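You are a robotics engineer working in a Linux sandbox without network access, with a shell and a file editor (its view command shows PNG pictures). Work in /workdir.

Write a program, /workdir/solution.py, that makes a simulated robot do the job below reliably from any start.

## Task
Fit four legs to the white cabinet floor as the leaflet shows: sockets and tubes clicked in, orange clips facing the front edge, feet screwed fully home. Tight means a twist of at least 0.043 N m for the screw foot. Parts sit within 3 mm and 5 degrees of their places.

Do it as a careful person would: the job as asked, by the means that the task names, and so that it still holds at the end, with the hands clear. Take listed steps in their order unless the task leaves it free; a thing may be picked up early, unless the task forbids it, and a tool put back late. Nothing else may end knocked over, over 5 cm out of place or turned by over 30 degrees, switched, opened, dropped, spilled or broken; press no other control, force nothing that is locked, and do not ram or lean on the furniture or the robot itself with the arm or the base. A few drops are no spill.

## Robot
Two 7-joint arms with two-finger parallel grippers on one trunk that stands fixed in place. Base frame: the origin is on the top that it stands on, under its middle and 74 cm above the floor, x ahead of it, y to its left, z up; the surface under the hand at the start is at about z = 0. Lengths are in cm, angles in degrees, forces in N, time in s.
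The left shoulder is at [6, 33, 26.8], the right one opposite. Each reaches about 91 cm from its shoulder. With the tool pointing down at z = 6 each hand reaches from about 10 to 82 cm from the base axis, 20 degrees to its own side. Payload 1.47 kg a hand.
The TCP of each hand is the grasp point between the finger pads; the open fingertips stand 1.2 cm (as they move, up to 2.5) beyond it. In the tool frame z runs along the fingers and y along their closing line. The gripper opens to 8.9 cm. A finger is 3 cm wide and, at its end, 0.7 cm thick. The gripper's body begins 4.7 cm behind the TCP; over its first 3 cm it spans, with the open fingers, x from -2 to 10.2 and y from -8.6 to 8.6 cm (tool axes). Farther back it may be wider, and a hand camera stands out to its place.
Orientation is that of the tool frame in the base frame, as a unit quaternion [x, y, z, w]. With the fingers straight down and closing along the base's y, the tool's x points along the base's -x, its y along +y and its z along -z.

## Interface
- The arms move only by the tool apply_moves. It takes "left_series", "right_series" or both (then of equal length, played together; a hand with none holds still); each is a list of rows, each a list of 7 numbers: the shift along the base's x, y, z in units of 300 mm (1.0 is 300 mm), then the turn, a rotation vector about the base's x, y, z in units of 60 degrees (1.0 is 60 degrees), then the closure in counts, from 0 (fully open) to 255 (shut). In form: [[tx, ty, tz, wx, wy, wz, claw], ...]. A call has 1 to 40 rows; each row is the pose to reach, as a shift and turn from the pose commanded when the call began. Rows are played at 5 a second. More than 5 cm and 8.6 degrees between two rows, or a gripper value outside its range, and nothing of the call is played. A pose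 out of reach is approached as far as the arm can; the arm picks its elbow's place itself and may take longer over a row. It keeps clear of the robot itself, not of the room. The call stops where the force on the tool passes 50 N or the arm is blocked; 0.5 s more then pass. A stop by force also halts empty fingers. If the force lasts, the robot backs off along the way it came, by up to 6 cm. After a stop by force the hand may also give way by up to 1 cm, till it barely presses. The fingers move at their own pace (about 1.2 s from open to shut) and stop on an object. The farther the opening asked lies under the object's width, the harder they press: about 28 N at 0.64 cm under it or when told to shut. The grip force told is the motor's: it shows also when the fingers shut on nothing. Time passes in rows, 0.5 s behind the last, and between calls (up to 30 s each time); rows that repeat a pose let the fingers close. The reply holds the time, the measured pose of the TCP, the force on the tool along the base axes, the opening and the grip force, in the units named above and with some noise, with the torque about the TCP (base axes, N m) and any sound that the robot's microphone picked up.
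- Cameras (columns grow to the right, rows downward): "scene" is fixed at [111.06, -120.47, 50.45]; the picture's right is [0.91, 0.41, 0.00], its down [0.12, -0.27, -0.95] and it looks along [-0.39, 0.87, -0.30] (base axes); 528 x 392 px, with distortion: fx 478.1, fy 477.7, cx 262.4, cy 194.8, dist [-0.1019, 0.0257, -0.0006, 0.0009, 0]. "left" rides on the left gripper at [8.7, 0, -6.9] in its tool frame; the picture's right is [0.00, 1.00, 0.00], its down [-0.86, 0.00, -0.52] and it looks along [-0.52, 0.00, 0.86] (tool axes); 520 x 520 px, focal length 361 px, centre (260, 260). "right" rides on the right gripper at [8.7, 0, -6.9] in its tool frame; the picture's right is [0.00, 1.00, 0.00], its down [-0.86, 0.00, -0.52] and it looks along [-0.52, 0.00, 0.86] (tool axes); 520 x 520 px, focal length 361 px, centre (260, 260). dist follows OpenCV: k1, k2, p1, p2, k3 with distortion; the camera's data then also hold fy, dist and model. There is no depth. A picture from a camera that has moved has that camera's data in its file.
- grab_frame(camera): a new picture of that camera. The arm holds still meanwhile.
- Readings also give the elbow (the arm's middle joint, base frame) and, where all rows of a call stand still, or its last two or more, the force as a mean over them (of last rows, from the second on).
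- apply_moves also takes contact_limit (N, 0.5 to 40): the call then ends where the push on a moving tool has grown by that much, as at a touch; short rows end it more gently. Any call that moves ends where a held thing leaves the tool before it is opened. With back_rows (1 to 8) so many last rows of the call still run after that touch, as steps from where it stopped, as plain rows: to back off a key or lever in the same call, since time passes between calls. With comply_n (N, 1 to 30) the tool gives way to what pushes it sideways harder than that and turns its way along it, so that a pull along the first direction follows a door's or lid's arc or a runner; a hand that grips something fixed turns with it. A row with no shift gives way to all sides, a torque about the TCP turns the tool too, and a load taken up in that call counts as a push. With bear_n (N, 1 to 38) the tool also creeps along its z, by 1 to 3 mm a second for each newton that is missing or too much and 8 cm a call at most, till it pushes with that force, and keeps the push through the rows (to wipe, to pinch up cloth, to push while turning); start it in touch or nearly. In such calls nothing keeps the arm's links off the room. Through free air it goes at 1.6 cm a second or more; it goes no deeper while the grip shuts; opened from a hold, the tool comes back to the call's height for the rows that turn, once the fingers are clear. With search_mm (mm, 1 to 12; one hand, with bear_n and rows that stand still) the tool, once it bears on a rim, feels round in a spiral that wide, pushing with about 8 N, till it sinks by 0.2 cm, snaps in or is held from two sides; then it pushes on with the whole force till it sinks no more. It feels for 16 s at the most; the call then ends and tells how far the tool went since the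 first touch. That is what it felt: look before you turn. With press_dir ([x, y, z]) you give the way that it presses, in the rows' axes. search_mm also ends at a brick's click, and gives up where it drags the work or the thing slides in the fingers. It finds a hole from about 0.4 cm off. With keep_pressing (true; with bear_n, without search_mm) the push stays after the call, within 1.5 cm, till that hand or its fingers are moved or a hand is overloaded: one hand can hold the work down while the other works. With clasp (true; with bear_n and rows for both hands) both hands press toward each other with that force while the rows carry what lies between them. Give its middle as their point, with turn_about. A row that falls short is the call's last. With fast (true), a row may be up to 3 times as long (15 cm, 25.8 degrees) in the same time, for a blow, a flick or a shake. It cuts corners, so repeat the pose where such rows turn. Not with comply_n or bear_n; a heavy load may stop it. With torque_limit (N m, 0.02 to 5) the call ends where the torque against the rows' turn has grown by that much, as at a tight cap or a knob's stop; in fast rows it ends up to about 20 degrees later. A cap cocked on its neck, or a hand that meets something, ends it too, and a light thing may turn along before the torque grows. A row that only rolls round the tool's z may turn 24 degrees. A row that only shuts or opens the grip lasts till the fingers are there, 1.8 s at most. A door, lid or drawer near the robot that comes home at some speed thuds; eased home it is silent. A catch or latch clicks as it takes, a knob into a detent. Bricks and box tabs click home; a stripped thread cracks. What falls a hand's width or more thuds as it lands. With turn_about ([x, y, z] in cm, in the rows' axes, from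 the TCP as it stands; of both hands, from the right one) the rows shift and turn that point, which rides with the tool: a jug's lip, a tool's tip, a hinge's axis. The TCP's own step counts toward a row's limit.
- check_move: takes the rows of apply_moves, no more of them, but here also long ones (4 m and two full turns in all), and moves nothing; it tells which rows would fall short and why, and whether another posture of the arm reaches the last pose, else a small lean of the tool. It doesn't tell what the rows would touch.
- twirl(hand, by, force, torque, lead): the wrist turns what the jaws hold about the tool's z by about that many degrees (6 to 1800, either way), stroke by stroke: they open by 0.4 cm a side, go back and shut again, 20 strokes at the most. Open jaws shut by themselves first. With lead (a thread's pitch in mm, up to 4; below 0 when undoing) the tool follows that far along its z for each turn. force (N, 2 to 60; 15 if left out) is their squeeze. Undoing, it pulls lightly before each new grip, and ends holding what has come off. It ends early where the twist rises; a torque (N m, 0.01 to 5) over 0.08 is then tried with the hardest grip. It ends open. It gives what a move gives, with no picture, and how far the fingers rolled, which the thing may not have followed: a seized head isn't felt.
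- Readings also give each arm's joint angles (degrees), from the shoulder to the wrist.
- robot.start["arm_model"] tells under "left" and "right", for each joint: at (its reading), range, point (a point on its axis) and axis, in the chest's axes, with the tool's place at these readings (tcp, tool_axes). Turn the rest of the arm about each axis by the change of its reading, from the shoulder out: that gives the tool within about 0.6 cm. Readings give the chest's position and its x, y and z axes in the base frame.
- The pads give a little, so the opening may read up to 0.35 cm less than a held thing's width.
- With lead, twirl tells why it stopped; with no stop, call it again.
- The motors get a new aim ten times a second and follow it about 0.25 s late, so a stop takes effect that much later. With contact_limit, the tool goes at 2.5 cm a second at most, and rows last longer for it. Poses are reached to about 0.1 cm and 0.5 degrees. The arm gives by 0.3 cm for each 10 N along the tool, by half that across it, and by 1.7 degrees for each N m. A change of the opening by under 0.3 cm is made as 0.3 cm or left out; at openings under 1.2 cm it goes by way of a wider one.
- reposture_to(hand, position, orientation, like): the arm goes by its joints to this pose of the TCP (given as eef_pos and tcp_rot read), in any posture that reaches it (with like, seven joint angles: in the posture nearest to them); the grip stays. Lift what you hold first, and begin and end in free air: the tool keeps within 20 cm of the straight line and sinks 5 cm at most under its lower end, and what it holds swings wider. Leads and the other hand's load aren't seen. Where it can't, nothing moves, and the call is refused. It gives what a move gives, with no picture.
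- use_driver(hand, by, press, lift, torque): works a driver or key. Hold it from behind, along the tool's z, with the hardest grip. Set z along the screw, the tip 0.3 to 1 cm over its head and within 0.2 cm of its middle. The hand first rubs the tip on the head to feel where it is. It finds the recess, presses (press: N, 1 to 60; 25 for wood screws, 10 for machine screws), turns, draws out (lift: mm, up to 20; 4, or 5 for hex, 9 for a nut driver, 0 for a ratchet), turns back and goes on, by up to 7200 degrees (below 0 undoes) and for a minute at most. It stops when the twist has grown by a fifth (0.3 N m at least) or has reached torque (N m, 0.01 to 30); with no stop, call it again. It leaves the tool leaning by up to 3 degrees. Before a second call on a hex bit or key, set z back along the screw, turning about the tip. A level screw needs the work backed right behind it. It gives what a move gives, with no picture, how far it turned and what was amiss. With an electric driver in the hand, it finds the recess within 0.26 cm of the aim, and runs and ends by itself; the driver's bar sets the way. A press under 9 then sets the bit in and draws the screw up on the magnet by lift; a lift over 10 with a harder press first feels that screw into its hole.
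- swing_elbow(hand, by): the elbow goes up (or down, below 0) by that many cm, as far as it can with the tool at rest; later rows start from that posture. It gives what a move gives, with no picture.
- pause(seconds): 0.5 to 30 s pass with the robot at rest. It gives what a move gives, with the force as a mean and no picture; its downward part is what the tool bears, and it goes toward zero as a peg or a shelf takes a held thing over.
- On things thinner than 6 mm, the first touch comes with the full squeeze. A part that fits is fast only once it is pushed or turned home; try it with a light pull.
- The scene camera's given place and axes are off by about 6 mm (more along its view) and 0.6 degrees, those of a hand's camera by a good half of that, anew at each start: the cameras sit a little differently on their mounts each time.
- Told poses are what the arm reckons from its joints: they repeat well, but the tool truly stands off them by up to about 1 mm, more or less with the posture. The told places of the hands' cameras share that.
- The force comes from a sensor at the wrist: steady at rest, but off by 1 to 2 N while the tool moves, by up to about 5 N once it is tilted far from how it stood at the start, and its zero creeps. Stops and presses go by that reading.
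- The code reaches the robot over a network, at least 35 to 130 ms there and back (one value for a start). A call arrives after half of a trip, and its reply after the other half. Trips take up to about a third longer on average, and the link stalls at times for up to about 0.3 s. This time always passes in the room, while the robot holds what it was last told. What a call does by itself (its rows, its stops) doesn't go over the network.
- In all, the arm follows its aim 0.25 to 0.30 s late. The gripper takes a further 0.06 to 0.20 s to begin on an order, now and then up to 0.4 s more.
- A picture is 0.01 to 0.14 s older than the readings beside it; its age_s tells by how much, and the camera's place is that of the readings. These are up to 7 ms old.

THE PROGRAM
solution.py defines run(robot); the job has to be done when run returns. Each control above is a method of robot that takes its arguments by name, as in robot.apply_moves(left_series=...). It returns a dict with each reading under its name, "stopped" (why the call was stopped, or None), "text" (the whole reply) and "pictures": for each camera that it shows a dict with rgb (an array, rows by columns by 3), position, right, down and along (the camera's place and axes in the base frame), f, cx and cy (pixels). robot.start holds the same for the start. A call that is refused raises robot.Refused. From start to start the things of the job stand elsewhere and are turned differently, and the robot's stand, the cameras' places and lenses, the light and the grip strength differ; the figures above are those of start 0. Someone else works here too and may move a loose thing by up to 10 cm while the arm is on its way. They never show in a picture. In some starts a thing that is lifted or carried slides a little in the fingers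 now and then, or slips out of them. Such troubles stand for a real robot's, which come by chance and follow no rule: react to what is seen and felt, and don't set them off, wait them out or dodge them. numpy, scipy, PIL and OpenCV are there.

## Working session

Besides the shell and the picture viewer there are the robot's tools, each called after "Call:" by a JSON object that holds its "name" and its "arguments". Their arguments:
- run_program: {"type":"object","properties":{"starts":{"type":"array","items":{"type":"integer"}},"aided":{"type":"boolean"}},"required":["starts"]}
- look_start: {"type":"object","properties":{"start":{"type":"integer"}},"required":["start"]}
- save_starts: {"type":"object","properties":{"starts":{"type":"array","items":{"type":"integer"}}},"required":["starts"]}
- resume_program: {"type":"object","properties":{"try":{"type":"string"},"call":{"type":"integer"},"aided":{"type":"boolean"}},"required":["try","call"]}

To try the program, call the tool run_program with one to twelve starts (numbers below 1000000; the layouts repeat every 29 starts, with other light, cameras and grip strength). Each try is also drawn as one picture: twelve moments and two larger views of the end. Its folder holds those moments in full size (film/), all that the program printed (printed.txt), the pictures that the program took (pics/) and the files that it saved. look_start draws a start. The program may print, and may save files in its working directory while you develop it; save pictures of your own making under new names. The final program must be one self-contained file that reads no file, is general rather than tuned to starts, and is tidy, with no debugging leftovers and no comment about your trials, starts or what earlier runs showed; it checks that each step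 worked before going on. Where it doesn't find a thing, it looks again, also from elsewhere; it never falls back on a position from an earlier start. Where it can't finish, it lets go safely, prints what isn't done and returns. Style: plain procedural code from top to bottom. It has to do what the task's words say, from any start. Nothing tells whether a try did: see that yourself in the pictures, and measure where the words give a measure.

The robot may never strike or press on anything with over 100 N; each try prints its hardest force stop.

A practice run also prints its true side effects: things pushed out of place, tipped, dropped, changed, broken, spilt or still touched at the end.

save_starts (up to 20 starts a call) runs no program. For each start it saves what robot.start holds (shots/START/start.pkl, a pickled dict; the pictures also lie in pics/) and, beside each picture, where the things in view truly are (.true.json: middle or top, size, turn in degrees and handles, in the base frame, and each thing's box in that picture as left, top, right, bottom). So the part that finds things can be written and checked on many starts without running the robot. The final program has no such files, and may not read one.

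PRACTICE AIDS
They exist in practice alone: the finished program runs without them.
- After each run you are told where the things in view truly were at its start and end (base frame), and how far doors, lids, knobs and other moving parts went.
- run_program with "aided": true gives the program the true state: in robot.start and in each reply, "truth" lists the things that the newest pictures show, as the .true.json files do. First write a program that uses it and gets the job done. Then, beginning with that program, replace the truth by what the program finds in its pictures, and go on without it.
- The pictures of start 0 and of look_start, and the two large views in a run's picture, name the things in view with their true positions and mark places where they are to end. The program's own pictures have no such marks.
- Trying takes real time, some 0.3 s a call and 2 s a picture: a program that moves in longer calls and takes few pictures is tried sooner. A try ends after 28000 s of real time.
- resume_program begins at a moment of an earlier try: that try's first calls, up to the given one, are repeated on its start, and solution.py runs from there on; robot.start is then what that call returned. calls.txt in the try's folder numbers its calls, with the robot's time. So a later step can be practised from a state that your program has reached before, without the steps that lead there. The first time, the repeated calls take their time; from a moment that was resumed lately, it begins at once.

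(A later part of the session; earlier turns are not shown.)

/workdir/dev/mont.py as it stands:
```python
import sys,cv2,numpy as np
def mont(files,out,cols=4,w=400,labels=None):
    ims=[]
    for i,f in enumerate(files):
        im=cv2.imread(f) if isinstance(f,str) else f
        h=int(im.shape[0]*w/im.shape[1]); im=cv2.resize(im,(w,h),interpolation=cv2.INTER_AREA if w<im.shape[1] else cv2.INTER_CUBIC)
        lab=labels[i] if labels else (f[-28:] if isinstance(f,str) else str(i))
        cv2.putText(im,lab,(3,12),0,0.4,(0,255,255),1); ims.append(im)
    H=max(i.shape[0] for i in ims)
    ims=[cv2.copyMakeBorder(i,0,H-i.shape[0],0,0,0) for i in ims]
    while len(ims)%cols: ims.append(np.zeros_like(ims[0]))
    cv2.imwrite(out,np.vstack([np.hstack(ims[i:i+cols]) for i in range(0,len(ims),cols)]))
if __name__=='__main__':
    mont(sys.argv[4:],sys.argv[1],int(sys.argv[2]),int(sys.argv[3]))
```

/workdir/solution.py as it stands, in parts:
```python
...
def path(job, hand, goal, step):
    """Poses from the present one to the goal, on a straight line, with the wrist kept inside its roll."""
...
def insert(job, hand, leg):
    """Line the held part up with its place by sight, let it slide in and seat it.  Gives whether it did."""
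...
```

View /workdir/pics/m1.png

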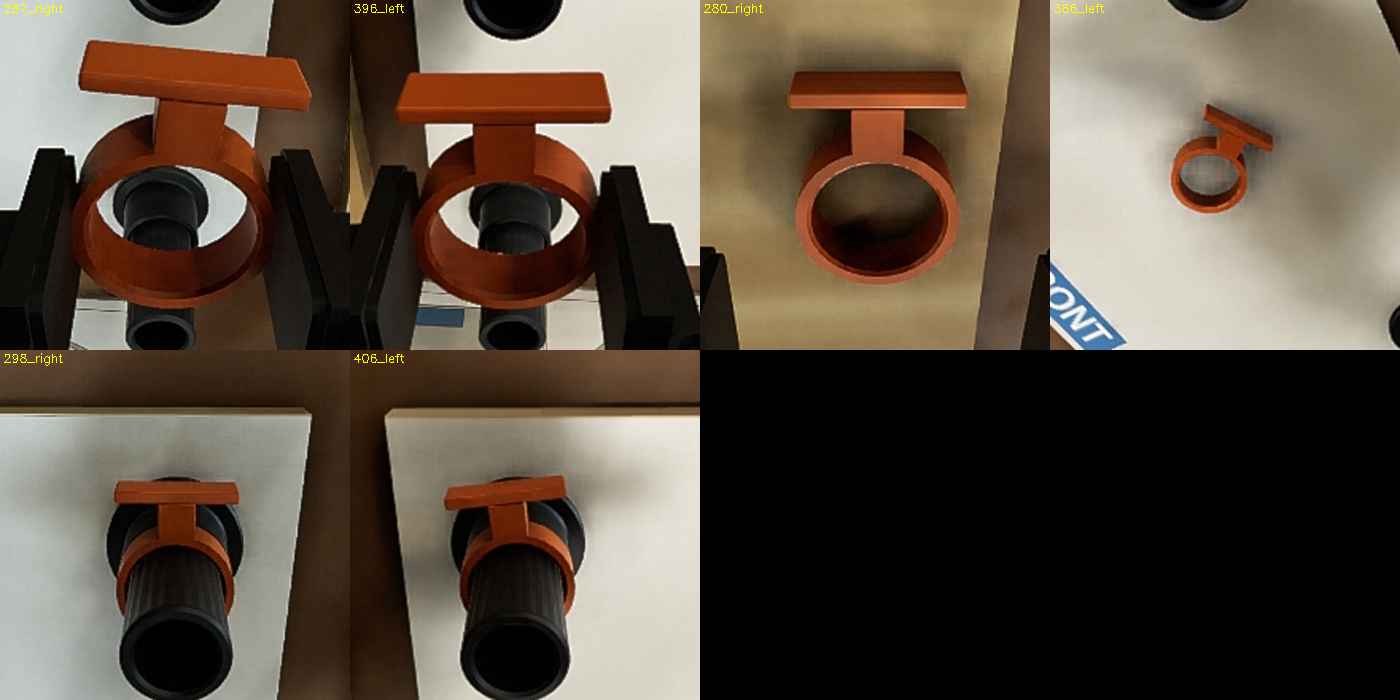

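Call:
{"name": "run_program", "arguments": {"starts": [124,125,126,127,128,217,218,306,411,523,777,1042]}}

```text
start 124: the program ran to its end; ended at 854 s after 538 calls; force stops 0; side effects: none; picture: runs/036_start124/film.png
truly, at the start (base frame, cm): cabinet floor panel middle [57.3, -4.9, 0.9], turned 91.0 degrees; toe kick clip middle [64.7, -47.0, 2.9], turned 162.0 degrees; toe kick clip middle [70.7, 25.3, 2.9], turned 2.0 degrees; leg socket middle [55.7, -49.5, 3.2], turned 72.0 degrees; leg tube middle [48.5, -47.2, 4.7], turned 72.0 degrees; screw foot middle [41.2, -44.8, 2.9], turned 72.0 degrees; leg socket middle [63.1, 21.3, 3.2], turned 92.0 degrees; leg tube middle [55.6, 21.0, 4.7], turned 92.0 degrees; screw foot middle [47.9, 20.7, 2.9], turned 92.0 degrees; leg socket middle [58.4, -41.1, 3.2], turned 72.0 degrees; leg tube middle [51.3, -38.8, 4.7], turned 72.0 degrees; screw foot middle [43.9, -36.4, 2.9], turned 72.0 degrees; leg socket middle [62.7, 30.1, 3.2], turned 92.0 degrees; leg tube middle [55.3, 29.8, 4.7], turned 92.0 degrees; screw foot middle [39.3, 32.9, 2.5], turned -87.0 degrees; leg leaflet middle [24.9, 0.8, 13.3], turned 102.0 degrees
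truly, at the end (base frame, cm): cabinet floor panel middle [56.5, -4.8, 0.9], turned 91.0 degrees; toe kick clip middle [66.1, -18.6, 5.7], turned 92.0 degrees; toe kick clip middle [65.5, 9.4, 5.7], turned 91.0 degrees; leg socket middle [65.4, -18.6, 2.8], turned 103.0 degrees; leg tube middle [65.4, -18.6, 6.6], turned 103.0 degrees; screw foot middle [48.4, -19.0, 9.8], turned 119.0 degrees; leg socket middle [64.7, 9.4, 2.8], turned 82.0 degrees; leg tube middle [47.7, 8.9, 6.6], turned 75.0 degrees; screw foot middle [64.7, 9.4, 9.8], turned 85.0 degrees; leg socket middle [48.4, -19.0, 2.8], turned 94.0 degrees; leg tube middle [48.4, -19.0, 6.6], turned 96.0 degrees; screw foot middle [65.4, -18.6, 9.8], turned 97.0 degrees; leg socket middle [47.7, 8.9, 2.8], turned 66.0 degrees; leg tube middle [64.7, 9.4, 6.6], turned 73.0 degrees; screw foot middle [47.7, 8.9, 9.8], turned -116.0 degrees; teal crew t-shirt middle [22.8, -51.3, 4.4], its own corners (two of the hem, then the upper outer ends) [[32.2, -50.5, 0.3], [21.8, -53.2, 0.2], [30.9, -38.4, 1.2], [29.7, -57.2, 0.1]], the middle of its top edge [11.8, -48.1, 0.4], 12% lying open
Leg 1 (front): done.
Leg 2 (front): done.
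Leg 3 (back): done.
Leg 4 (back): done.

start 125: the program ran to its end; ended at 977 s after 588 calls; force stops 0; side effects: none; picture: runs/036_start125/film.png
truly, at the start (base frame, cm): cabinet floor panel middle [55.4, -14.9, 0.9], turned -7.0 degrees; toe kick clip middle [68.6, -43.7, 2.9], turned 172.0 degrees; toe kick clip middle [67.7, 16.9, 2.9], turned -12.0 degrees; leg socket middle [60.2, -47.7, 3.2], turned 82.0 degrees; leg tube middle [52.8, -46.7, 4.7], turned 82.0 degrees; screw foot middle [45.2, -45.6, 2.9], turned 82.0 degrees; leg socket middle [59.3, 14.9, 3.2], turned 78.0 degrees; leg tube middle [52.0, 16.5, 4.7], turned 78.0 degrees; screw foot middle [44.5, 18.1, 2.9], turned 78.0 degrees; leg socket middle [61.4, -39.0, 3.2], turned 82.0 degrees; leg tube middle [54.0, -38.0, 4.7], turned 82.0 degrees; screw foot middle [46.4, -36.9, 2.9], turned 82.0 degrees; leg socket middle [61.1, 23.5, 3.2], turned 78.0 degrees; leg tube middle [53.8, 25.1, 4.7], turned 78.0 degrees; screw foot middle [45.3, 32.5, 2.5], turned -87.0 degrees; right leg board middle [56.3, 20.1, 1.1], turned 78.0 degrees
truly, at the end (base frame, cm): cabinet floor panel middle [54.2, -15.0, 0.9], turned -7.0 degrees; toe kick clip middle [66.9, -25.9, 5.7], turned -8.0 degrees; toe kick clip middle [39.1, -22.3, 5.7], turned -9.0 degrees; leg socket middle [66.9, -25.3, 2.8], turned 101.0 degrees; leg tube middle [66.9, -25.3, 6.6], turned 103.0 degrees; screw foot middle [66.9, -25.3, 9.8], turned 103.0 degrees; leg socket middle [41.4, -4.8, 2.8], turned 50.0 degrees; leg tube middle [41.4, -4.8, 6.6], turned 52.0 degrees; screw foot middle [41.4, -4.8, 9.8], turned 55.0 degrees; leg socket middle [69.1, -8.4, 2.8], turned 108.0 degrees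; leg tube middle [69.1, -8.4, 6.6], turned 108.0 degrees; screw foot middle [69.1, -8.4, 9.8], turned 107.0 degrees; leg socket middle [39.2, -21.6, 2.8], turned 24.0 degrees; leg tube middle [39.2, -21.6, 6.6], turned 23.0 degrees; screw foot middle [39.2, -21.6, 9.8], turned -150.0 degrees; teal crew t-shirt middle [22.8, -51.3, 4.4], its own corners (two of the hem, then the upper outer ends) [[32.2, -50.5, 0.3], [21.8, -53.2, 0.2], [30.9, -38.4, 1.2], [29.7, -57.2, 0.1]], the middle of its top edge [11.8, -48.1, 0.4], 12% lying open
Setback: the fingers did not close on the clip.
Leg 1 (front): done.
Leg 2 (front): done.
Leg 3 (back): done.
Leg 4 (back): done.

start 126: the program ran to its end; ended at 875 s after 538 calls; force stops 0; side effects: none; picture: runs/036_start126/film.png
truly, at the start (base frame, cm): cabinet floor panel middle [52.9, -7.8, 0.9], turned 88.0 degrees; toe kick clip middle [70.4, -40.6, 2.9], turned -177.0 degrees; toe kick clip middle [67.6, 22.1, 2.9], turned -7.0 degrees; leg socket middle [62.8, -46.0, 3.2], turned 93.0 degrees; leg tube middle [55.3, -46.4, 4.7], turned 93.0 degrees; screw foot middle [47.6, -46.7, 2.9], turned 93.0 degrees; leg socket middle [59.4, 19.5, 3.2], turned 83.0 degrees; leg tube middle [51.9, 20.4, 4.7], turned 83.0 degrees; screw foot middle [38.9, 20.4, 2.5], turned -165.0 degrees; leg socket middle [62.4, -37.3, 3.2], turned 93.0 degrees; leg tube middle [54.9, -37.6, 4.7], turned 93.0 degrees; screw foot middle [41.9, -34.2, 2.5], turned 79.0 degrees; leg socket middle [60.5, 28.2, 3.2], turned 83.0 degrees; leg tube middle [53.0, 29.1, 4.7], turned 83.0 degrees; screw foot middle [45.4, 30.1, 2.9], turned 83.0 degrees; leg leaflet middle [24.4, -10.6, 13.3], turned 98.0 degrees
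truly, at the end (base frame, cm): cabinet floor panel middle [52.2, -7.7, 0.9], turned 89.0 degrees; toe kick clip middle [61.1, -22.0, 5.7], turned 87.0 degrees; toe kick clip middle [61.8, 5.9, 5.7], turned 89.0 degrees; leg socket middle [60.3, -21.9, 2.8], turned 115.0 degrees; leg tube middle [43.3, -21.5, 6.6], turned 123.0 degrees; screw foot middle [60.3, -21.9, 9.8], turned 120.0 degrees; leg socket middle [44.1, 6.5, 2.8], turned 62.0 degrees; leg tube middle [44.1, 6.5, 6.6], turned 62.0 degrees; screw foot middle [44.1, 6.5, 9.8], turned 179.0 degrees; leg socket middle [43.3, -21.5, 2.8], turned 114.0 degrees; leg tube middle [60.3, -21.9, 6.6], turned 107.0 degrees; screw foot middle [43.3, -21.5, 9.8], turned 104.0 degrees; leg socket middle [61.1, 6.0, 2.8], turned 61.0 degrees; leg tube middle [61.1, 6.0, 6.6], turned 61.0 degrees; screw foot middle [61.1, 6.0, 9.8], turned 55.0 degrees; teal crew t-shirt middle [22.8, -51.3, 4.4], its own corners (two of the hem, then the upper outer ends) [[32.2, -50.5, 0.3], [21.8, -53.2, 0.2], [30.9, -38.4, 1.2], [29.7, -57.2, 0.1]], the middle of its top edge [11.8, -48.1, 0.4], 12% lying open
Leg 1 (front): done.
Leg 2 (front): done.
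Leg 3 (back): done.
Leg 4 (back): done.

start 127: the program ran to its end; ended at 848 s after 543 calls; force stops 0; side effects: none; picture: runs/036_start127/film.png
truly, at the start (base frame, cm): cabinet floor panel middle [51.4, -7.2, 0.9], turned 88.0 degrees; toe kick clip middle [65.9, -36.7, 2.9], turned -160.0 degrees; toe kick clip middle [69.5, 26.7, 2.9], turned -4.0 degrees; leg socket middle [60.3, -44.2, 3.2], turned 110.0 degrees; leg tube middle [53.3, -46.8, 4.7], turned 110.0 degrees; screw foot middle [46.1, -49.4, 2.9], turned 110.0 degrees; leg socket middle [61.5, 23.5, 3.2], turned 86.0 degrees; leg tube middle [54.0, 24.0, 4.7], turned 86.0 degrees; screw foot middle [41.0, 22.7, 2.5], turned 119.0 degrees; leg socket middle [57.3, -35.9, 3.2], turned 110.0 degrees; leg tube middle [50.3, -38.5, 4.7], turned 110.0 degrees; screw foot middle [43.0, -41.1, 2.9], turned 110.0 degrees; leg socket middle [62.0, 32.3, 3.2], turned 86.0 degrees; leg tube middle [54.6, 32.8, 4.7], turned 86.0 degrees; screw foot middle [46.9, 33.3, 2.9], turned 86.0 degrees; left leg board middle [55.1, -41.4, 1.1], turned 110.0 degrees
truly, at the end (base frame, cm): cabinet floor panel middle [50.7, -7.1, 0.9], turned 88.0 degrees; toe kick clip middle [59.5, -21.4, 5.7], turned 88.0 degrees; toe kick clip middle [60.3, 6.6, 5.7], turned 87.0 degrees; leg socket middle [58.7, -21.4, 2.8], turned 134.0 degrees; leg tube middle [58.7, -21.4, 6.6], turned 138.0 degrees; screw foot middle [41.7, -20.8, 9.8], turned 154.0 degrees; leg socket middle [59.6, 6.6, 2.8], turned 68.0 degrees; leg tube middle [59.6, 6.6, 6.6], turned 69.0 degrees; screw foot middle [42.6, 7.2, 9.8], turned 100.0 degrees; leg socket middle [41.7, -20.8, 2.8], turned 132.0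 degrees; leg tube middle [41.7, -20.8, 6.6], turned 136.0 degrees; screw foot middle [58.7, -21.4, 9.8], turned 139.0 degrees; leg socket middle [42.6, 7.2, 2.8], turned 52.0 degrees; leg tube middle [42.6, 7.2, 6.6], turned 50.0 degrees; screw foot middle [59.6, 6.6, 9.8], turned 58.0 degrees; teal crew t-shirt middle [22.8, -51.3, 4.4], its own corners (two of the hem, then the upper outer ends) [[32.2, -50.5, 0.3], [21.8, -53.2, 0.2], [30.9, -38.4, 1.2], [29.7, -57.2, 0.1]], the middle of its top edge [11.8, -48.1, 0.4], 12% lying open
Leg 1 (front): done.
Leg 2 (front): done.
Leg 3 (back): done.
Leg 4 (back): done.

start 128: the program ran to its end; ended at 866 s after 540 calls; force stops 0; side effects: none; picture: runs/036_start128/film.png
truly, at the start (base frame, cm): cabinet floor panel middle [51.4, -13.0, 0.9], turned 92.0 degrees; toe kick clip middle [69.2, -45.7, 2.9], turned -171.0 degrees; toe kick clip middle [71.0, 20.3, 2.9], turned 1.0 degrees; leg socket middle [62.3, -52.0, 3.2], turned 99.0 degrees; leg tube middle [54.9, -53.2, 4.7], turned 99.0 degrees; screw foot middle [42.0, -53.3, 2.5], turned 19.0 degrees; leg socket middle [63.3, 16.5, 3.2], turned 91.0 degrees; leg tube middle [55.8, 16.4, 4.7], turned 91.0 degrees; screw foot middle [43.3, 13.3, 2.5], turned 146.0 degrees; leg socket middle [60.9, -43.3, 3.2], turned 99.0 degrees; leg tube middle [53.5, -44.5, 4.7], turned 99.0 degrees; screw foot middle [45.9, -45.8, 2.9], turned 99.0 degrees; leg socket middle [63.2, 25.3, 3.2], turned 91.0 degrees; leg tube middle [55.7, 25.2, 4.7], turned 91.0 degrees; screw foot middle [48.0, 25.1, 2.9], turned 91.0 degrees; right leg board middle [59.2, 20.9, 1.1], turned 91.0 degrees
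truly, at the end (base frame, cm): cabinet floor panel middle [50.7, -12.9, 0.9], turned 91.0 degrees; toe kick clip middle [60.3, -26.6, 5.7], turned 92.0 degrees; toe kick clip middle [59.7, 1.4, 5.7], turned 91.0 degrees; leg socket middle [42.6, -27.1, 2.8], turned 127.0 degrees; leg tube middle [59.6, -26.6, 6.6], turned 128.0 degrees; screw foot middle [42.6, -27.1, 9.8], turned 62.0 degrees; leg socket middle [58.8, 1.4, 2.8], turned 75.0 degrees; leg tube middle [41.9, 0.9, 6.6], turned 65.0 degrees; screw foot middle [41.9, 0.9, 9.8], turned 130.0 degrees; leg socket middle [59.6, -26.6, 2.8], turned 115.0 degrees; leg tube middle [42.6, -27.1, 6.6], turned 121.0 degrees; screw foot middle [59.6, -26.6, 9.8], turned 126.0 degrees; leg socket middle [41.9, 0.9, 2.8], turned 57.0 degrees; leg tube middle [58.9, 1.4, 6.6], turned 68.0 degrees; screw foot middle [58.9, 1.4, 9.8], turned 70.0 degrees; teal crew t-shirt middle [22.8, -56.3, 4.4], its own corners (two of the hem, then the upper outer ends) [[32.2, -55.5, 0.3], [21.8, -58.2, 0.2], [30.9, -43.4, 1.2], [29.7, -62.2, 0.1]], the middle of its top edge [11.8, -53.1, 0.4], 12% lying open
Leg 1 (front): done.
Leg 2 (front): done.
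Leg 3 (back): done.
Leg 4 (back): done.

start 217: the program ran to its end; ended at 878 s after 549 calls; force stops 0; side effects: none; picture: runs/036_start217/film.png
truly, at the start (base frame, cm): cabinet floor panel middle [55.7, -3.1, 0.9], turned -176.0 degrees; toe kick clip middle [63.6, -41.3, 2.9], turned 171.0 degrees; toe kick clip middle [65.5, 22.4, 2.9], turned -9.0 degrees; leg socket middle [55.1, -45.2, 3.2], turned 81.0 degrees; leg tube middle [47.7, -44.1, 4.7], turned 81.0 degrees; screw foot middle [40.1, -43.0, 2.9], turned 81.0 degrees; leg socket middle [57.2, 20.1, 3.2], turned 81.0 degrees; leg tube middle [49.8, 21.3, 4.7], turned 81.0 degrees; screw foot middle [42.2, 22.6, 2.9], turned 81.0 degrees; leg socket middle [56.5, -36.5, 3.2], turned 81.0 degrees; leg tube middle [49.0, -35.4, 4.7], turned 81.0 degrees; screw foot middle [41.4, -34.3, 2.9], turned 81.0 degrees; leg socket middle [58.7, 28.8, 3.2], turned 81.0 degrees; leg tube middle [51.3, 30.0, 4.7], turned 81.0 degrees; screw foot middle [43.7, 31.3, 2.9], turned 81.0 degrees; leg leaflet middle [19.6, -6.1, 13.3], turned 90.0 degrees
truly, at the end (base frame, cm): cabinet floor panel middle [54.6, -2.8, 0.9], turned -175.0 degrees; toe kick clip middle [39.8, 5.2, 5.7], turned -175.0 degrees; toe kick clip middle [67.8, 7.4, 5.7], turned -175.0 degrees; leg socket middle [39.9, 4.5, 2.8], turned 142.0 degrees; leg tube middle [39.9, 4.5, 6.6], turned 144.0 degrees; screw foot middle [39.9, 4.5, 9.8], turned 150.0 degrees; leg socket middle [67.8, 6.7, 2.8], turned 71.0 degrees; leg tube middle [41.3, -12.4, 6.6], turned 42.0 degrees; screw foot middle [41.3, -12.4, 9.8], turned 43.0 degrees; leg socket middle [69.2, -10.2, 2.8], turned 103.0 degrees;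 leg tube middle [69.2, -10.2, 6.6], turned 103.0 degrees; screw foot middle [69.2, -10.2, 9.8], turned 102.0 degrees; leg socket middle [41.3, -12.4, 2.8], turned 30.0 degrees; leg tube middle [67.8, 6.7, 6.6], turned 61.0 degrees; screw foot middle [67.8, 6.7, 9.8], turned 64.0 degrees; left leg board middle [51.8, -40.3, 1.1], turned 81.0 degrees
Leg 1 (front): done.
Leg 2 (front): done.
Leg 3 (back): done.
Leg 4 (back): done.

start 218: the program ran to its end; ended at 927 s after 552 calls; force stops 0; side effects: none; picture: runs/036_start218/film.png
truly, at the start (base frame, cm): cabinet floor panel middle [53.2, -6.8, 0.9], turned -88.0 degrees; toe kick clip middle [64.7, -48.1, 2.9], turned 160.0 degrees; toe kick clip middle [66.7, 22.3, 2.9], turned -1.0 degrees; leg socket middle [55.7, -50.4, 3.2], turned 70.0 degrees; leg tube middle [48.6, -47.8, 4.7], turned 70.0 degrees; screw foot middle [41.3, -45.3, 2.9], turned 70.0 degrees; leg socket middle [58.8, 18.7, 3.2], turned 89.0 degrees; leg tube middle [51.3, 18.8, 4.7], turned 89.0 degrees; screw foot middle [43.6, 18.9, 2.9], turned 89.0 degrees; leg socket middle [58.6, -42.1, 3.2], turned 70.0 degrees; leg tube middle [51.5, -39.6, 4.7], turned 70.0 degrees; screw foot middle [44.3, -37.0, 2.9], turned 70.0 degrees; leg socket middle [58.9, 27.5, 3.2], turned 89.0 degrees; leg tube middle [51.4, 27.6, 4.7], turned 89.0 degrees; screw foot middle [39.1, 34.1, 2.5], turned 84.0 degrees; leg leaflet middle [22.8, -2.3, 13.3], turned 83.0 degrees
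truly, at the end (base frame, cm): cabinet floor panel middle [52.3, -6.6, 0.9], turned -89.0 degrees; toe kick clip middle [43.5, -20.8, 5.7], turned -88.0 degrees; toe kick clip middle [42.8, 7.2, 5.7], turned -87.0 degrees; leg socket middle [44.1, -20.8, 2.8], turned 107.0 degrees; leg tube middle [44.1, -20.8, 6.6], turned 107.0 degrees; screw foot middle [61.2, -20.4, 9.8], turned 106.0 degrees; leg socket middle [60.5, 7.6, 2.8], turned 80.0 degrees; leg tube middle [60.5, 7.6, 6.6], turned 81.0 degrees; screw foot middle [43.5, 7.2, 9.8], turned 76.0 degrees; leg socket middle [61.1, -20.4, 2.8], turned 90.0 degrees; leg tube middle [61.1, -20.4, 6.6], turned 90.0 degrees; screw foot middle [44.1, -20.8, 9.8], turned 98.0 degrees; leg socket middle [43.5, 7.2, 2.8], turned 61.0 degrees; leg tube middle [43.5, 7.2, 6.6], turned 131.0 degrees; screw foot middle [60.5, 7.6, 9.8], turned 60.0 degrees; left leg board middle [53.3, -44.9, 1.1], turned 70.0 degrees
Leg 1 (front): done.
Leg 2 (front): done.
Leg 3 (back): done.
Leg 4 (back): done.

start 306: the program ran to its end; ended at 945 s after 608 calls; force stops 0; side effects: none; picture: runs/036_start306/film.png
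truly, at the start (base frame, cm): cabinet floor panel middle [56.0, -13.3, 0.9], turned 96.0 degrees; toe kick clip middle [65.3, -53.4, 2.9], turned 159.0 degrees; toe kick clip middle [68.5, 19.7, 2.9], turned 6.0 degrees; leg socket middle [56.2, -55.4, 3.2], turned 69.0 degrees; leg tube middle [49.2, -52.8, 4.7], turned 69.0 degrees; screw foot middle [42.0, -50.1, 2.9], turned 69.0 degrees; leg socket middle [61.1, 15.3, 3.2], turned 96.0 degrees; leg tube middle [53.7, 14.5, 4.7], turned 96.0 degrees; screw foot middle [46.0, 13.8, 2.9], turned 96.0 degrees; leg socket middle [59.3, -47.2, 3.2], turned 69.0 degrees; leg tube middle [52.3, -44.5, 4.7], turned 69.0 degrees; screw foot middle [45.1, -41.8, 2.9], turned 69.0 degrees; leg socket middle [60.3, 24.0, 3.2], turned 96.0 degrees; leg tube middle [52.8, 23.3, 4.7], turned 96.0 degrees; screw foot middle [45.0, 27.8, 2.5], turned -107.0 degrees; leg leaflet middle [23.2, -4.4, 13.3], turned 102.0 degrees
truly, at the end (base frame, cm): cabinet floor panel middle [55.3, -13.1, 0.9], turned 96.0 degrees; toe kick clip middle [66.1, -25.9, 5.7], turned 97.0 degrees; toe kick clip middle [63.0, 1.9, 5.7], turned 97.0 degrees; leg socket middle [65.3, -26.1, 2.8], turned 100.0 degrees; leg tube middle [48.4, -27.9, 6.6], turned 98.0 degrees; screw foot middle [65.3, -26.1, 9.8], turned 107.0 degrees; leg socket middle [45.3, -0.1, 2.8], turned 73.0 degrees; leg tube middle [45.3, -0.1, 6.6], turned 76.0 degrees; screw foot middle [45.3, -0.1, 9.8], turned 84.0 degrees; leg socket middle [48.4, -27.9, 2.8], turned 82.0 degrees; leg tube middle [65.3, -26.1, 6.6], turned 89.0 degrees; screw foot middle [48.4, -27.9, 9.8], turned 86.0 degrees; leg socket middle [62.2, 1.8, 2.8], turned 75.0 degrees; leg tube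 middle [62.2, 1.8, 6.6], turned 77.0 degrees; screw foot middle [62.2, 1.8, 9.8], turned -129.0 degrees; left leg board middle [54.0, -49.9, 1.1], turned 69.0 degrees
Leg 1 (front): done.
Leg 2 (front): done.
Leg 3 (back): done.
Leg 4 (back): done.

start 411: the program ran to its end; ended at 877 s after 542 calls; force stops 0; side effects: none; picture: runs/036_start411/film.png
truly, at the start (base frame, cm): cabinet floor panel middle [57.1, -9.2, 0.9], turned 94.0 degrees; toe kick clip middle [66.6, -43.2, 2.9], turned 171.0 degrees; toe kick clip middle [69.3, 25.4, 2.9], turned 3.0 degrees; leg socket middle [58.1, -47.0, 3.2], turned 81.0 degrees; leg tube middle [50.7, -45.9, 4.7], turned 81.0 degrees; screw foot middle [43.1, -44.7, 2.9], turned 81.0 degrees; leg socket middle [61.7, 21.2, 3.2], turned 93.0 degrees; leg tube middle [54.3, 20.8, 4.7], turned 93.0 degrees; screw foot middle [46.6, 20.4, 2.9], turned 93.0 degrees; leg socket middle [59.5, -38.3, 3.2], turned 81.0 degrees; leg tube middle [52.0, -37.2, 4.7], turned 81.0 degrees; screw foot middle [38.8, -35.4, 2.5], turned 148.0 degrees; leg socket middle [61.2, 30.0, 3.2], turned 93.0 degrees; leg tube middle [53.8, 29.6, 4.7], turned 93.0 degrees; screw foot middle [46.1, 29.1, 2.9], turned 93.0 degrees; leg leaflet middle [23.0, 2.5, 13.3], turned 79.0 degrees
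truly, at the end (base frame, cm): cabinet floor panel middle [56.4, -9.1, 0.9], turned 94.0 degrees; toe kick clip middle [66.6, -22.4, 5.7], turned 94.0 degrees; toe kick clip middle [64.7, 5.6, 5.7], turned 96.0 degrees; leg socket middle [65.8, -22.5, 2.8], turned 106.0 degrees; leg tube middle [65.9, -22.5, 6.6], turned 111.0 degrees; screw foot middle [65.9, -22.5, 9.8], turned 115.0 degrees; leg socket middle [47.0, 4.3, 2.8], turned 69.0 degrees; leg tube middle [47.0, 4.3, 6.6], turned 71.0 degrees; screw foot middle [47.0, 4.3, 9.8], turned 70.0 degrees; leg socket middle [48.9, -23.6, 2.8], turned 99.0 degrees; leg tube middle [48.9, -23.6, 6.6], turned 93.0 degrees; screw foot middle [48.9, -23.6, 9.8], turned 164.0 degrees; leg socket middle [64.0, 5.5, 2.8], turned 78.0 degrees; leg tube middle [64.0, 5.5, 6.6], turned 73.0 degrees; screw foot middle [64.0, 5.4, 9.8], turned 77.0 degrees; teal crew t-shirt middle [22.8, -51.3, 4.4], its own corners (two of the hem, then the upper outer ends) [[32.2, -50.5, 0.3], [21.8, -53.2, 0.2], [30.9, -38.4, 1.2], [29.7, -57.2, 0.1]], the middle of its top edge [11.8, -48.1, 0.4], 12% lying open
Leg 1 (front): done.
Leg 2 (front): done.
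Leg 3 (back): done.
Leg 4 (back): done.

start 523: the program ran to its end; ended at 863 s after 548 calls; force stops 0; side effects: none; picture: runs/036_start523/film.png
truly, at the start (base frame, cm): cabinet floor panel middle [49.8, -8.1, 0.9], turned 92.0 degrees; toe kick clip middle [63.6, -39.0, 2.9], turned -168.0 degrees; toe kick clip middle [67.2, 32.8, 2.9], turned 27.0 degrees; leg socket middle [57.1, -45.7, 3.2], turned 102.0 degrees; leg tube middle [49.8, -47.3, 4.7], turned 102.0 degrees; screw foot middle [42.3, -49.0, 2.9], turned 102.0 degrees; leg socket middle [61.9, 26.0, 3.2], turned 117.0 degrees; leg tube middle [55.2, 22.7, 4.7], turned 117.0 degrees; screw foot middle [48.3, 19.2, 2.9], turned 117.0 degrees; leg socket middle [55.2, -37.1, 3.2], turned 102.0 degrees; leg tube middle [47.9, -38.7, 4.7], turned 102.0 degrees; screw foot middle [40.4, -40.4, 2.9], turned 102.0 degrees; leg socket middle [57.9, 33.9, 3.2], turned 117.0 degrees; leg tube middle [51.2, 30.5, 4.7], turned 117.0 degrees; screw foot middle [44.4, 27.0, 2.9], turned 117.0 degrees; leg leaflet middle [23.1, 0.5, 13.3], turned 93.0 degrees
truly, at the end (base frame, cm): cabinet floor panel middle [49.0, -7.9, 0.9], turned 92.0 degrees; toe kick clip middle [58.8, -21.7, 5.7], turned 91.0 degrees; toe kick clip middle [57.9, 6.4, 5.7], turned 93.0 degrees; leg socket middle [58.0, -21.6, 2.8], turned 125.0 degrees; leg tube middle [41.0, -22.2, 6.6], turned 137.0 degrees; screw foot middle [58.1, -21.6, 9.8], turned 136.0 degrees; leg socket middle [57.1, 6.4, 2.8], turned 97.0 degrees; leg tube middle [40.1, 5.8, 6.6], turned 89.0 degrees; screw foot middle [57.1, 6.4, 9.8], turned 111.0 degrees; leg socket middle [41.0, -22.2, 2.8], turned 123.0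 degrees; leg tube middle [58.0, -21.6, 6.6], turned 119.0 degrees; screw foot middle [40.9, -22.2, 9.8], turned 132.0 degrees; leg socket middle [40.1, 5.8, 2.8], turned 75.0 degrees; leg tube middle [57.1, 6.4, 6.6], turned 92.0 degrees; screw foot middle [40.1, 5.8, 9.8], turned 85.0 degrees; left leg board middle [52.2, -42.3, 1.1], turned 102.0 degrees
Leg 1 (front): done.
Leg 2 (front): done.
Leg 3 (back): done.
Leg 4 (back): done.

start 777: the program ran to its end; ended at 984 s after 579 calls; force stops 0; side effects: none; picture: runs/036_start777/film.png
truly, at the start (base frame, cm): cabinet floor panel middle [55.2, -9.4, 0.9], turned -84.0 degrees; toe kick clip middle [66.3, -47.6, 2.9], turned 161.0 degrees; toe kick clip middle [67.4, 21.1, 2.9], turned 0.0 degrees; leg socket middle [57.3, -50.0, 3.2], turned 71.0 degrees; leg tube middle [50.2, -47.6, 4.7], turned 71.0 degrees; screw foot middle [41.5, -50.4, 2.5], turned 30.0 degrees; leg socket middle [59.6, 17.5, 3.2], turned 90.0 degrees; leg tube middle [52.1, 17.5, 4.7], turned 90.0 degrees; screw foot middle [44.4, 17.6, 2.9], turned 90.0 degrees; leg socket middle [60.1, -41.6, 3.2], turned 71.0 degrees; leg tube middle [53.0, -39.3, 4.7], turned 71.0 degrees; screw foot middle [45.7, -36.8, 2.9], turned 71.0 degrees; leg socket middle [59.7, 26.3, 3.2], turned 90.0 degrees; leg tube middle [52.2, 26.3, 4.7], turned 90.0 degrees; screw foot middle [44.5, 26.4, 2.9], turned 90.0 degrees; left leg board middle [54.9, -44.5, 1.1], turned 71.0 degrees
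truly, at the end (base frame, cm): cabinet floor panel middle [54.5, -9.3, 0.9], turned -85.0 degrees; toe kick clip middle [46.5, -24.1, 5.7], turned -84.0 degrees; toe kick clip middle [44.1, 3.9, 5.7], turned -86.0 degrees; leg socket middle [64.2, -22.5, 2.8], turned 99.0 degrees; leg tube middle [64.2, -22.5, 6.6], turned 99.0 degrees; screw foot middle [47.2, -24.0, 9.8], turned 73.0 degrees; leg socket middle [61.7, 5.4, 2.8], turned 78.0 degrees; leg tube middle [61.7, 5.4, 6.6], turned 78.0 degrees; screw foot middle [61.7, 5.4, 9.8], turned 90.0 degrees; leg socket middle [47.2, -24.0, 2.8], turned 90.0 degrees; leg tube middle [47.2, -24.0, 6.6], turned 86.0 degrees; screw foot middle [64.2, -22.5, 9.8], turned 88.0 degrees; leg socket middle [44.7, 3.9, 2.8], turned 58.0 degrees; leg tube middle [44.7, 3.9, 6.6], turned 61.0 degrees; screw foot middle [44.7, 3.9, 9.8], turned 60.0 degrees; teal crew t-shirt middle [22.8, -51.3, 4.4], its own corners (two of the hem, then the upper outer ends) [[32.2, -50.5, 0.3], [21.8, -53.2, 0.2], [30.9, -38.4, 1.2], [29.7, -57.2, 0.1]], the middle of its top edge [11.8, -48.1, 0.4], 12% lying open
Setback: the fingers did not close on the clip.
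Leg 1 (front): done.
Leg 2 (front): done.
Leg 3 (back): done.
Leg 4 (back): done.

start 1042: the program ran to its end; ended at 868 s after 547 calls; force stops 0; side effects: none; picture: runs/036_start1042/film.png
truly, at the start (base frame, cm): cabinet floor panel middle [51.0, -7.6, 0.9], turned 89.0 degrees; toe kick clip middle [64.6, -41.4, 2.9], turned -172.0 degrees; toe kick clip middle [69.4, 25.6, 2.9], turned -8.0 degrees; leg socket middle [57.6, -47.5, 3.2], turned 98.0 degrees; leg tube middle [50.2, -48.5, 4.7], turned 98.0 degrees; screw foot middle [42.5, -49.6, 2.9], turned 98.0 degrees; leg socket middle [61.1, 23.1, 3.2], turned 82.0 degrees; leg tube middle [53.7, 24.1, 4.7], turned 82.0 degrees; screw foot middle [40.6, 24.1, 2.5], turned -75.0 degrees; leg socket middle [56.4, -38.8, 3.2], turned 98.0 degrees; leg tube middle [49.0, -39.8, 4.7], turned 98.0 degrees; screw foot middle [41.3, -40.9, 2.9], turned 98.0 degrees; leg socket middle [62.4, 31.8, 3.2], turned 82.0 degrees; leg tube middle [54.9, 32.9, 4.7], turned 82.0 degrees; screw foot middle [47.3, 33.9, 2.9], turned 82.0 degrees; right leg board middle [57.8, 28.0, 1.1], turned 82.0 degrees
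truly, at the end (base frame, cm): cabinet floor panel middle [50.2, -7.5, 0.9], turned 89.0 degrees; toe kick clip middle [59.1, -21.8, 5.7], turned 87.0 degrees; toe kick clip middle [59.7, 6.3, 5.7], turned 86.0 degrees; leg socket middle [58.3, -21.7, 2.8], turned 123.0 degrees; leg tube middle [58.3, -21.7, 6.6], turned 127.0 degrees; screw foot middle [58.3, -21.7, 9.8], turned 132.0 degrees; leg socket middle [59.0, 6.2, 2.8], turned 68.0 degrees; leg tube middle [42.0, 6.7, 6.6], turned 53.0 degrees; screw foot middle [42.0, 6.7, 9.8], turned -96.0 degrees; leg socket middle [41.3, -21.3, 2.8], turned 121.0 degrees; leg tube middle [41.3, -21.3, 6.6], turned 122.0 degrees; screw foot middle [41.3, -21.3, 9.8], turned 126.0 degrees; leg socket middle [42.0, 6.7, 2.8], turned 40.0 degrees; leg tube middle [59.0, 6.2, 6.6], turned 51.0 degrees; screw foot middle [59.0, 6.2, 9.8], turned 50.0 degrees; left leg board middle [53.0, -43.7, 1.1], turned 98.0 degrees
Leg 1 (front): done.
Leg 2 (front): done.
Leg 3 (back): done.
Leg 4 (back): done.
```

```bash
cd /workdir && cat src/*.py | cmp - solution.py && cmp solution.py runs/036_start1042/solution.py && cmp solution.py runs/035_start112/solution.py && echo "solution.py is the tested pure build"; grep -n -i "open(\|pickle\|truth\|start[0-9]\|trial\|debug\|import " solution.py; grep -n "#" solution.py | grep -v "# ----" | cut -c1-150
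python3 - <<'EOF'
import sys,glob,cv2,numpy as np; sys.path.insert(0,'dev')
from mont import mont
ims=[];lab=[]
for run in ('035_start115','036_start125','036_start777'):
    F=[f for f in sorted(glob.glob(f'runs/{run}/pics/*.png')) if not f.split('/')[-1].startswith('000')]
    calls=[l.split() for l in open(f'runs/{run}/calls.txt')]
    print(run,[f.split('/')[-1][:-4] for f in F[46:68]])
    print([c[0] for c in calls if c[3].startswith('grab')][46:68],[c[0] for c in calls if c[3].startswith('repos')])
EOF
```

```text
solution.py is the tested pure build
6:import contextlib
7:import itertools
8:from types import SimpleNamespace
10:import cv2
11:import numpy as np
12:from scipy.spatial.transform import Rotation
103:PANEL_HALF = np.array([13.5, 19.0])     # the panel's x axis points to its front edge
110:# Convex pieces of each part, about its middle (the clip: about its ring, plate along x).
119:HOME = {"socket": 2.8, "tube": 6.6, "clip": 5.7, "foot": 9.8}       # height of the fitted part's middle
120:STORED = {"socket": 3.2, "tube": 4.7, "clip": 2.9, "foot": 2.9}     # the same on a board
121:FALLEN = {"socket": (30, 105, 180), "tube": (90,), "clip": (90,), "foot": (67, 180)}    # tilts it can rest at
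246:    if colour == "grey":        # what is light beyond the edge, and lighter than within, is the white panel
385:# Points of each part on which the middle of its patch in a picture may fall.
388:SURE = {"socket": 0.6, "tube": 0.5, "clip": 0.4, "foot": 0.55}      # score from which a fit is believed
406:    if colour == "grey":        # on the white panel it stands out only by being darker
504:CLEARANCE = 2.1         # by how much the fingers are opened beyond a part's width
505:TRAVEL = 21.0           # TCP height at which a held part clears everything in the work area
506:TWIST = 122.0           # how far the wrist is rolled to either side of its middle for a stroke
507:REACH = 70.0            # farthest from the shoulder that a part is taken by the upright hand
508:FAR_REACH = 79.0        # the same for a slanting hand
509:EASY_REACH = 67.5       # beyond this the upper arm hangs as low as the leaflet's stand
511:STRETCH = 63.5          # farthest from the shoulder that the wrist is taken
512:ELBOW_OUT = [25, -30, -32, 128, -15, 78, 15]        # joint angles of a parked arm
579:    if "out of reach" in reply["text"]:     # later rows are to count from where the tool really is
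683:        height = TRAVEL + 8 * (1 + max(start[2, 2], goal[2, 2]))     # a slanting hand needs more
696:    with contextlib.suppress(Setback):      # a wrist at the end of its travel comes free by way of the joints
816:    if top > 0 and min(score, base_score) < 0.75:       # a socket has some play, so the leg may lean
819:    if score < 0.6 or base_score < (0.25 if "foot" in job.fitted[leg] else 0.45):     # a foot hides most of its leg
857:GRIP_HEIGHT = {"socket": 2.2, "tube": 2.3, "clip": 2.1, "foot": 2.4}        # TCP above an upright part's middle
858:GRIP_POINT = {"socket": (0, 0, 2.8), "tube": (0, 0, 2.0), "clip": (-1.5, 0, 0), "foot": (0, 0, 1.75)}   # if fallen
860:WIDE_GRIP = 5.6         # across a socket's flange, or along a clip
861:ENTRY = {"socket": 4.0, "tube": 9.3, "clip": 11.6, "foot": 13.3}    # height of its middle where it meets its place
862:RESTING = {"socket": 3.7, "tube": 6.7, "clip": 5.7, "foot": 11.0}   # the same once it has slid in
863:LOOKOUT = {"socket": 9.3, "tube": 14.7, "clip": 18.2, "foot": 16.1}  # the same for a clear view of the place
864:LAYOVER = {"socket": (30, 105), "tube": (90,), "clip": (35,), "foot": (67, 95)}     # tilts to lay it down at
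866:# The hand as balls in the tool's frame (x, y, z, radius): open fingers, camera, finger links, body and wrist.
939:    if kind != "clip":      # a clip that stands on edge falls flat at its layover
1076:        place = carry(frame((*middle[:2], 22), heading), [6, 0, 0])     # the hand's shadow is to fall beside it
1134:        if taker == hand and lean(part) > 10:       # a slanting hand may not see the leg later
1146:CLIP_LEAD = 1.0         # tightening the foot can only turn a clip clockwise, so it is set this far the other way
1194:        if turned > 8 and attempt < 3:      # the hand's approach has to be chosen anew
1297:FREE_TURN = 950.0       # a foot runs free for about this far
1298:TIGHT = 0.043           # N m; at about three times this the whole leg turns in the panel
1448:        panel=np.eye(4), lost=False,        # the panel's pose, and whether it has to be found anew
1449:        held=None,                          # the part in the working hand: its kind, width and pose in the tool
1450:        astray=None,                        # where a part was last seen that has fallen or been moved
1451:        missed=[], doubted=[],              # spots where a grasp failed, and where a closer look showed no part
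1452:        posts=[],                           # tops and radii of what stands near a stray part
1453:        hand_for=None, fitted=[[] for _ in HOLES])      # for each leg, its hand and the steps done
035_start115 ['276_right', '279_right', '281_right', '291_right', '294_right', '296_right', '299_right', '311_right', '325_right', '330_left', '333_left', '335_left', '342_left', '354_left', '357_left', '360_left', '362_left', '368_left', '414_left', '417_left', '420_left', '422_left']
['236', '239', '241', '250', '253', '255', '257', '268', '281', '286', '289', '291', '297', '308', '311', '314', '316', '322', '365', '368', '371', '373'] ['3', '6', '23', '88', '190', '247', '284', '426', '561', '567']
036_start125 ['264_left', '276_left', '279_left', '281_left', '292_left', '295_left', '297_left', '300_left', '310_left', '320_left', '326_right', '329_right', '331_right', '338_right', '349_right', '352_right', '356_right', '358_right', '364_right', '414_right', '417_right', '420_right']
['224', '235', '238', '240', '250', '253', '255', '257', '266', '276', '281', '284', '286', '293', '303', '306', '309', '311', '317', '364', '367', '370'] ['3', '6', '23', '40', '95', '188', '247', '279', '428', '568', '588']
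036_start777 ['286_right', '289_right', '291_right', '301_right', '304_right', '306_right', '308_right', '318_right', '332_right', '338_left', '341_left', '343_left', '349_left', '363_left', '367_left', '370_left', '372_left', '379_left', '428_left', '432_left', '436_left', '438_left']
['246', '249', '251', '260', '263', '265', '267', '276', '289', '294', '297', '299', '305', '318', '322', '325', '327', '333', '380', '384', '387', '389'] ['3', '7', '24', '89', '192', '257', '292', '444', '571', '579']
```

View /workdir/runs/035_start122/film.png

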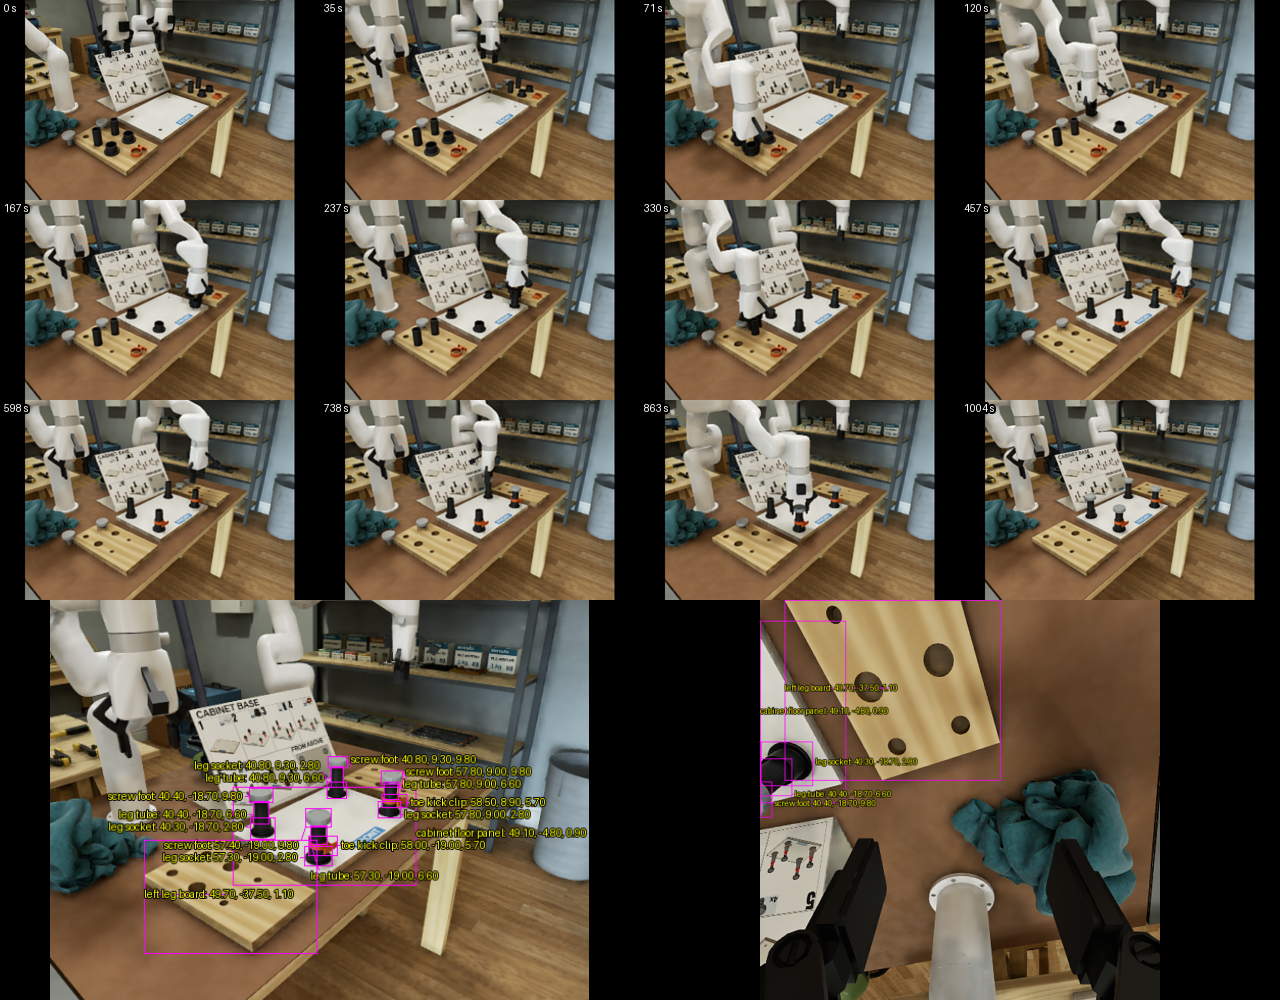

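```bash
cd /workdir && python3 dev/mont.py pics/m1.png 4 300 runs/035_start115/pics/{276,281,291,299}_right.png runs/036_start125/pics/{276,281,292,300}_left.png runs/036_start777/pics/{286,291,301,308}_right.png
```

```text
(no output)
```

View /workdir/pics/m1.png

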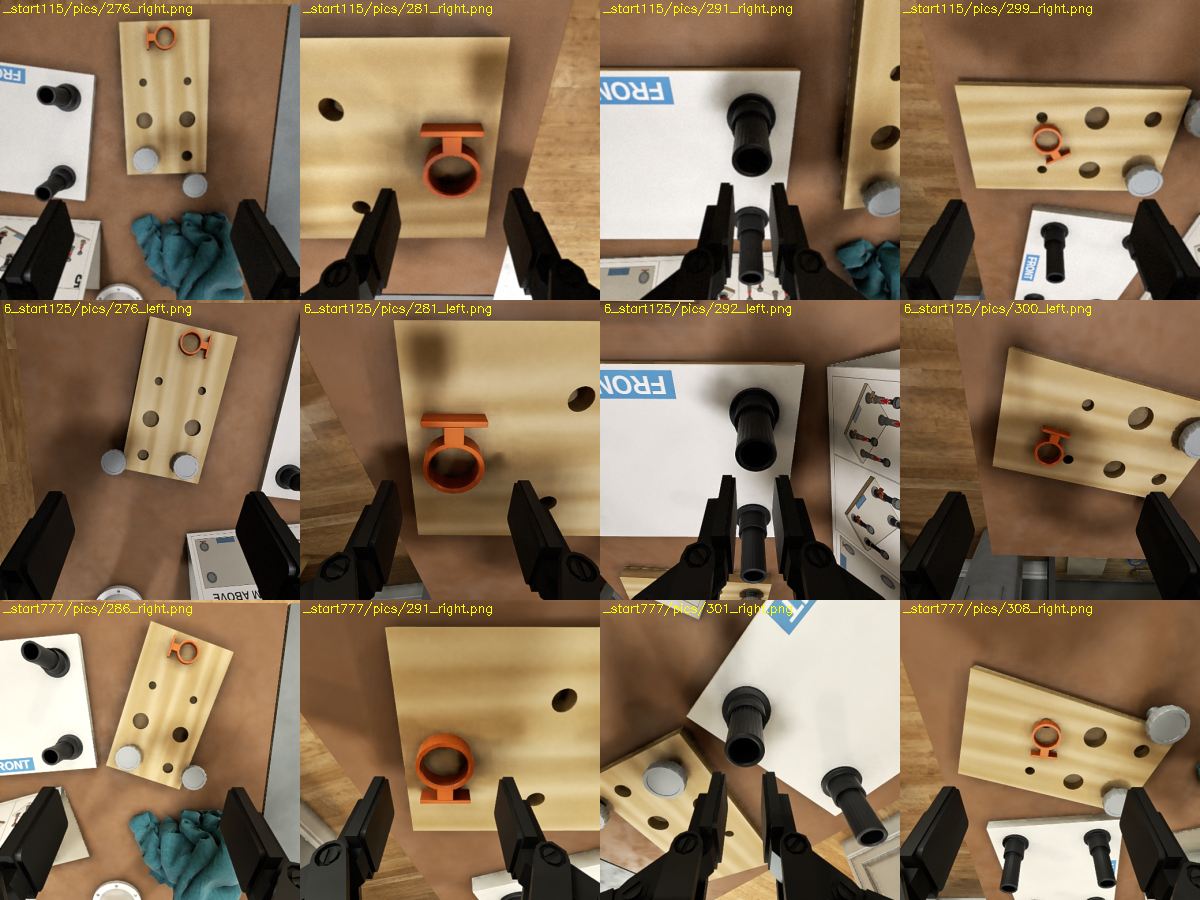

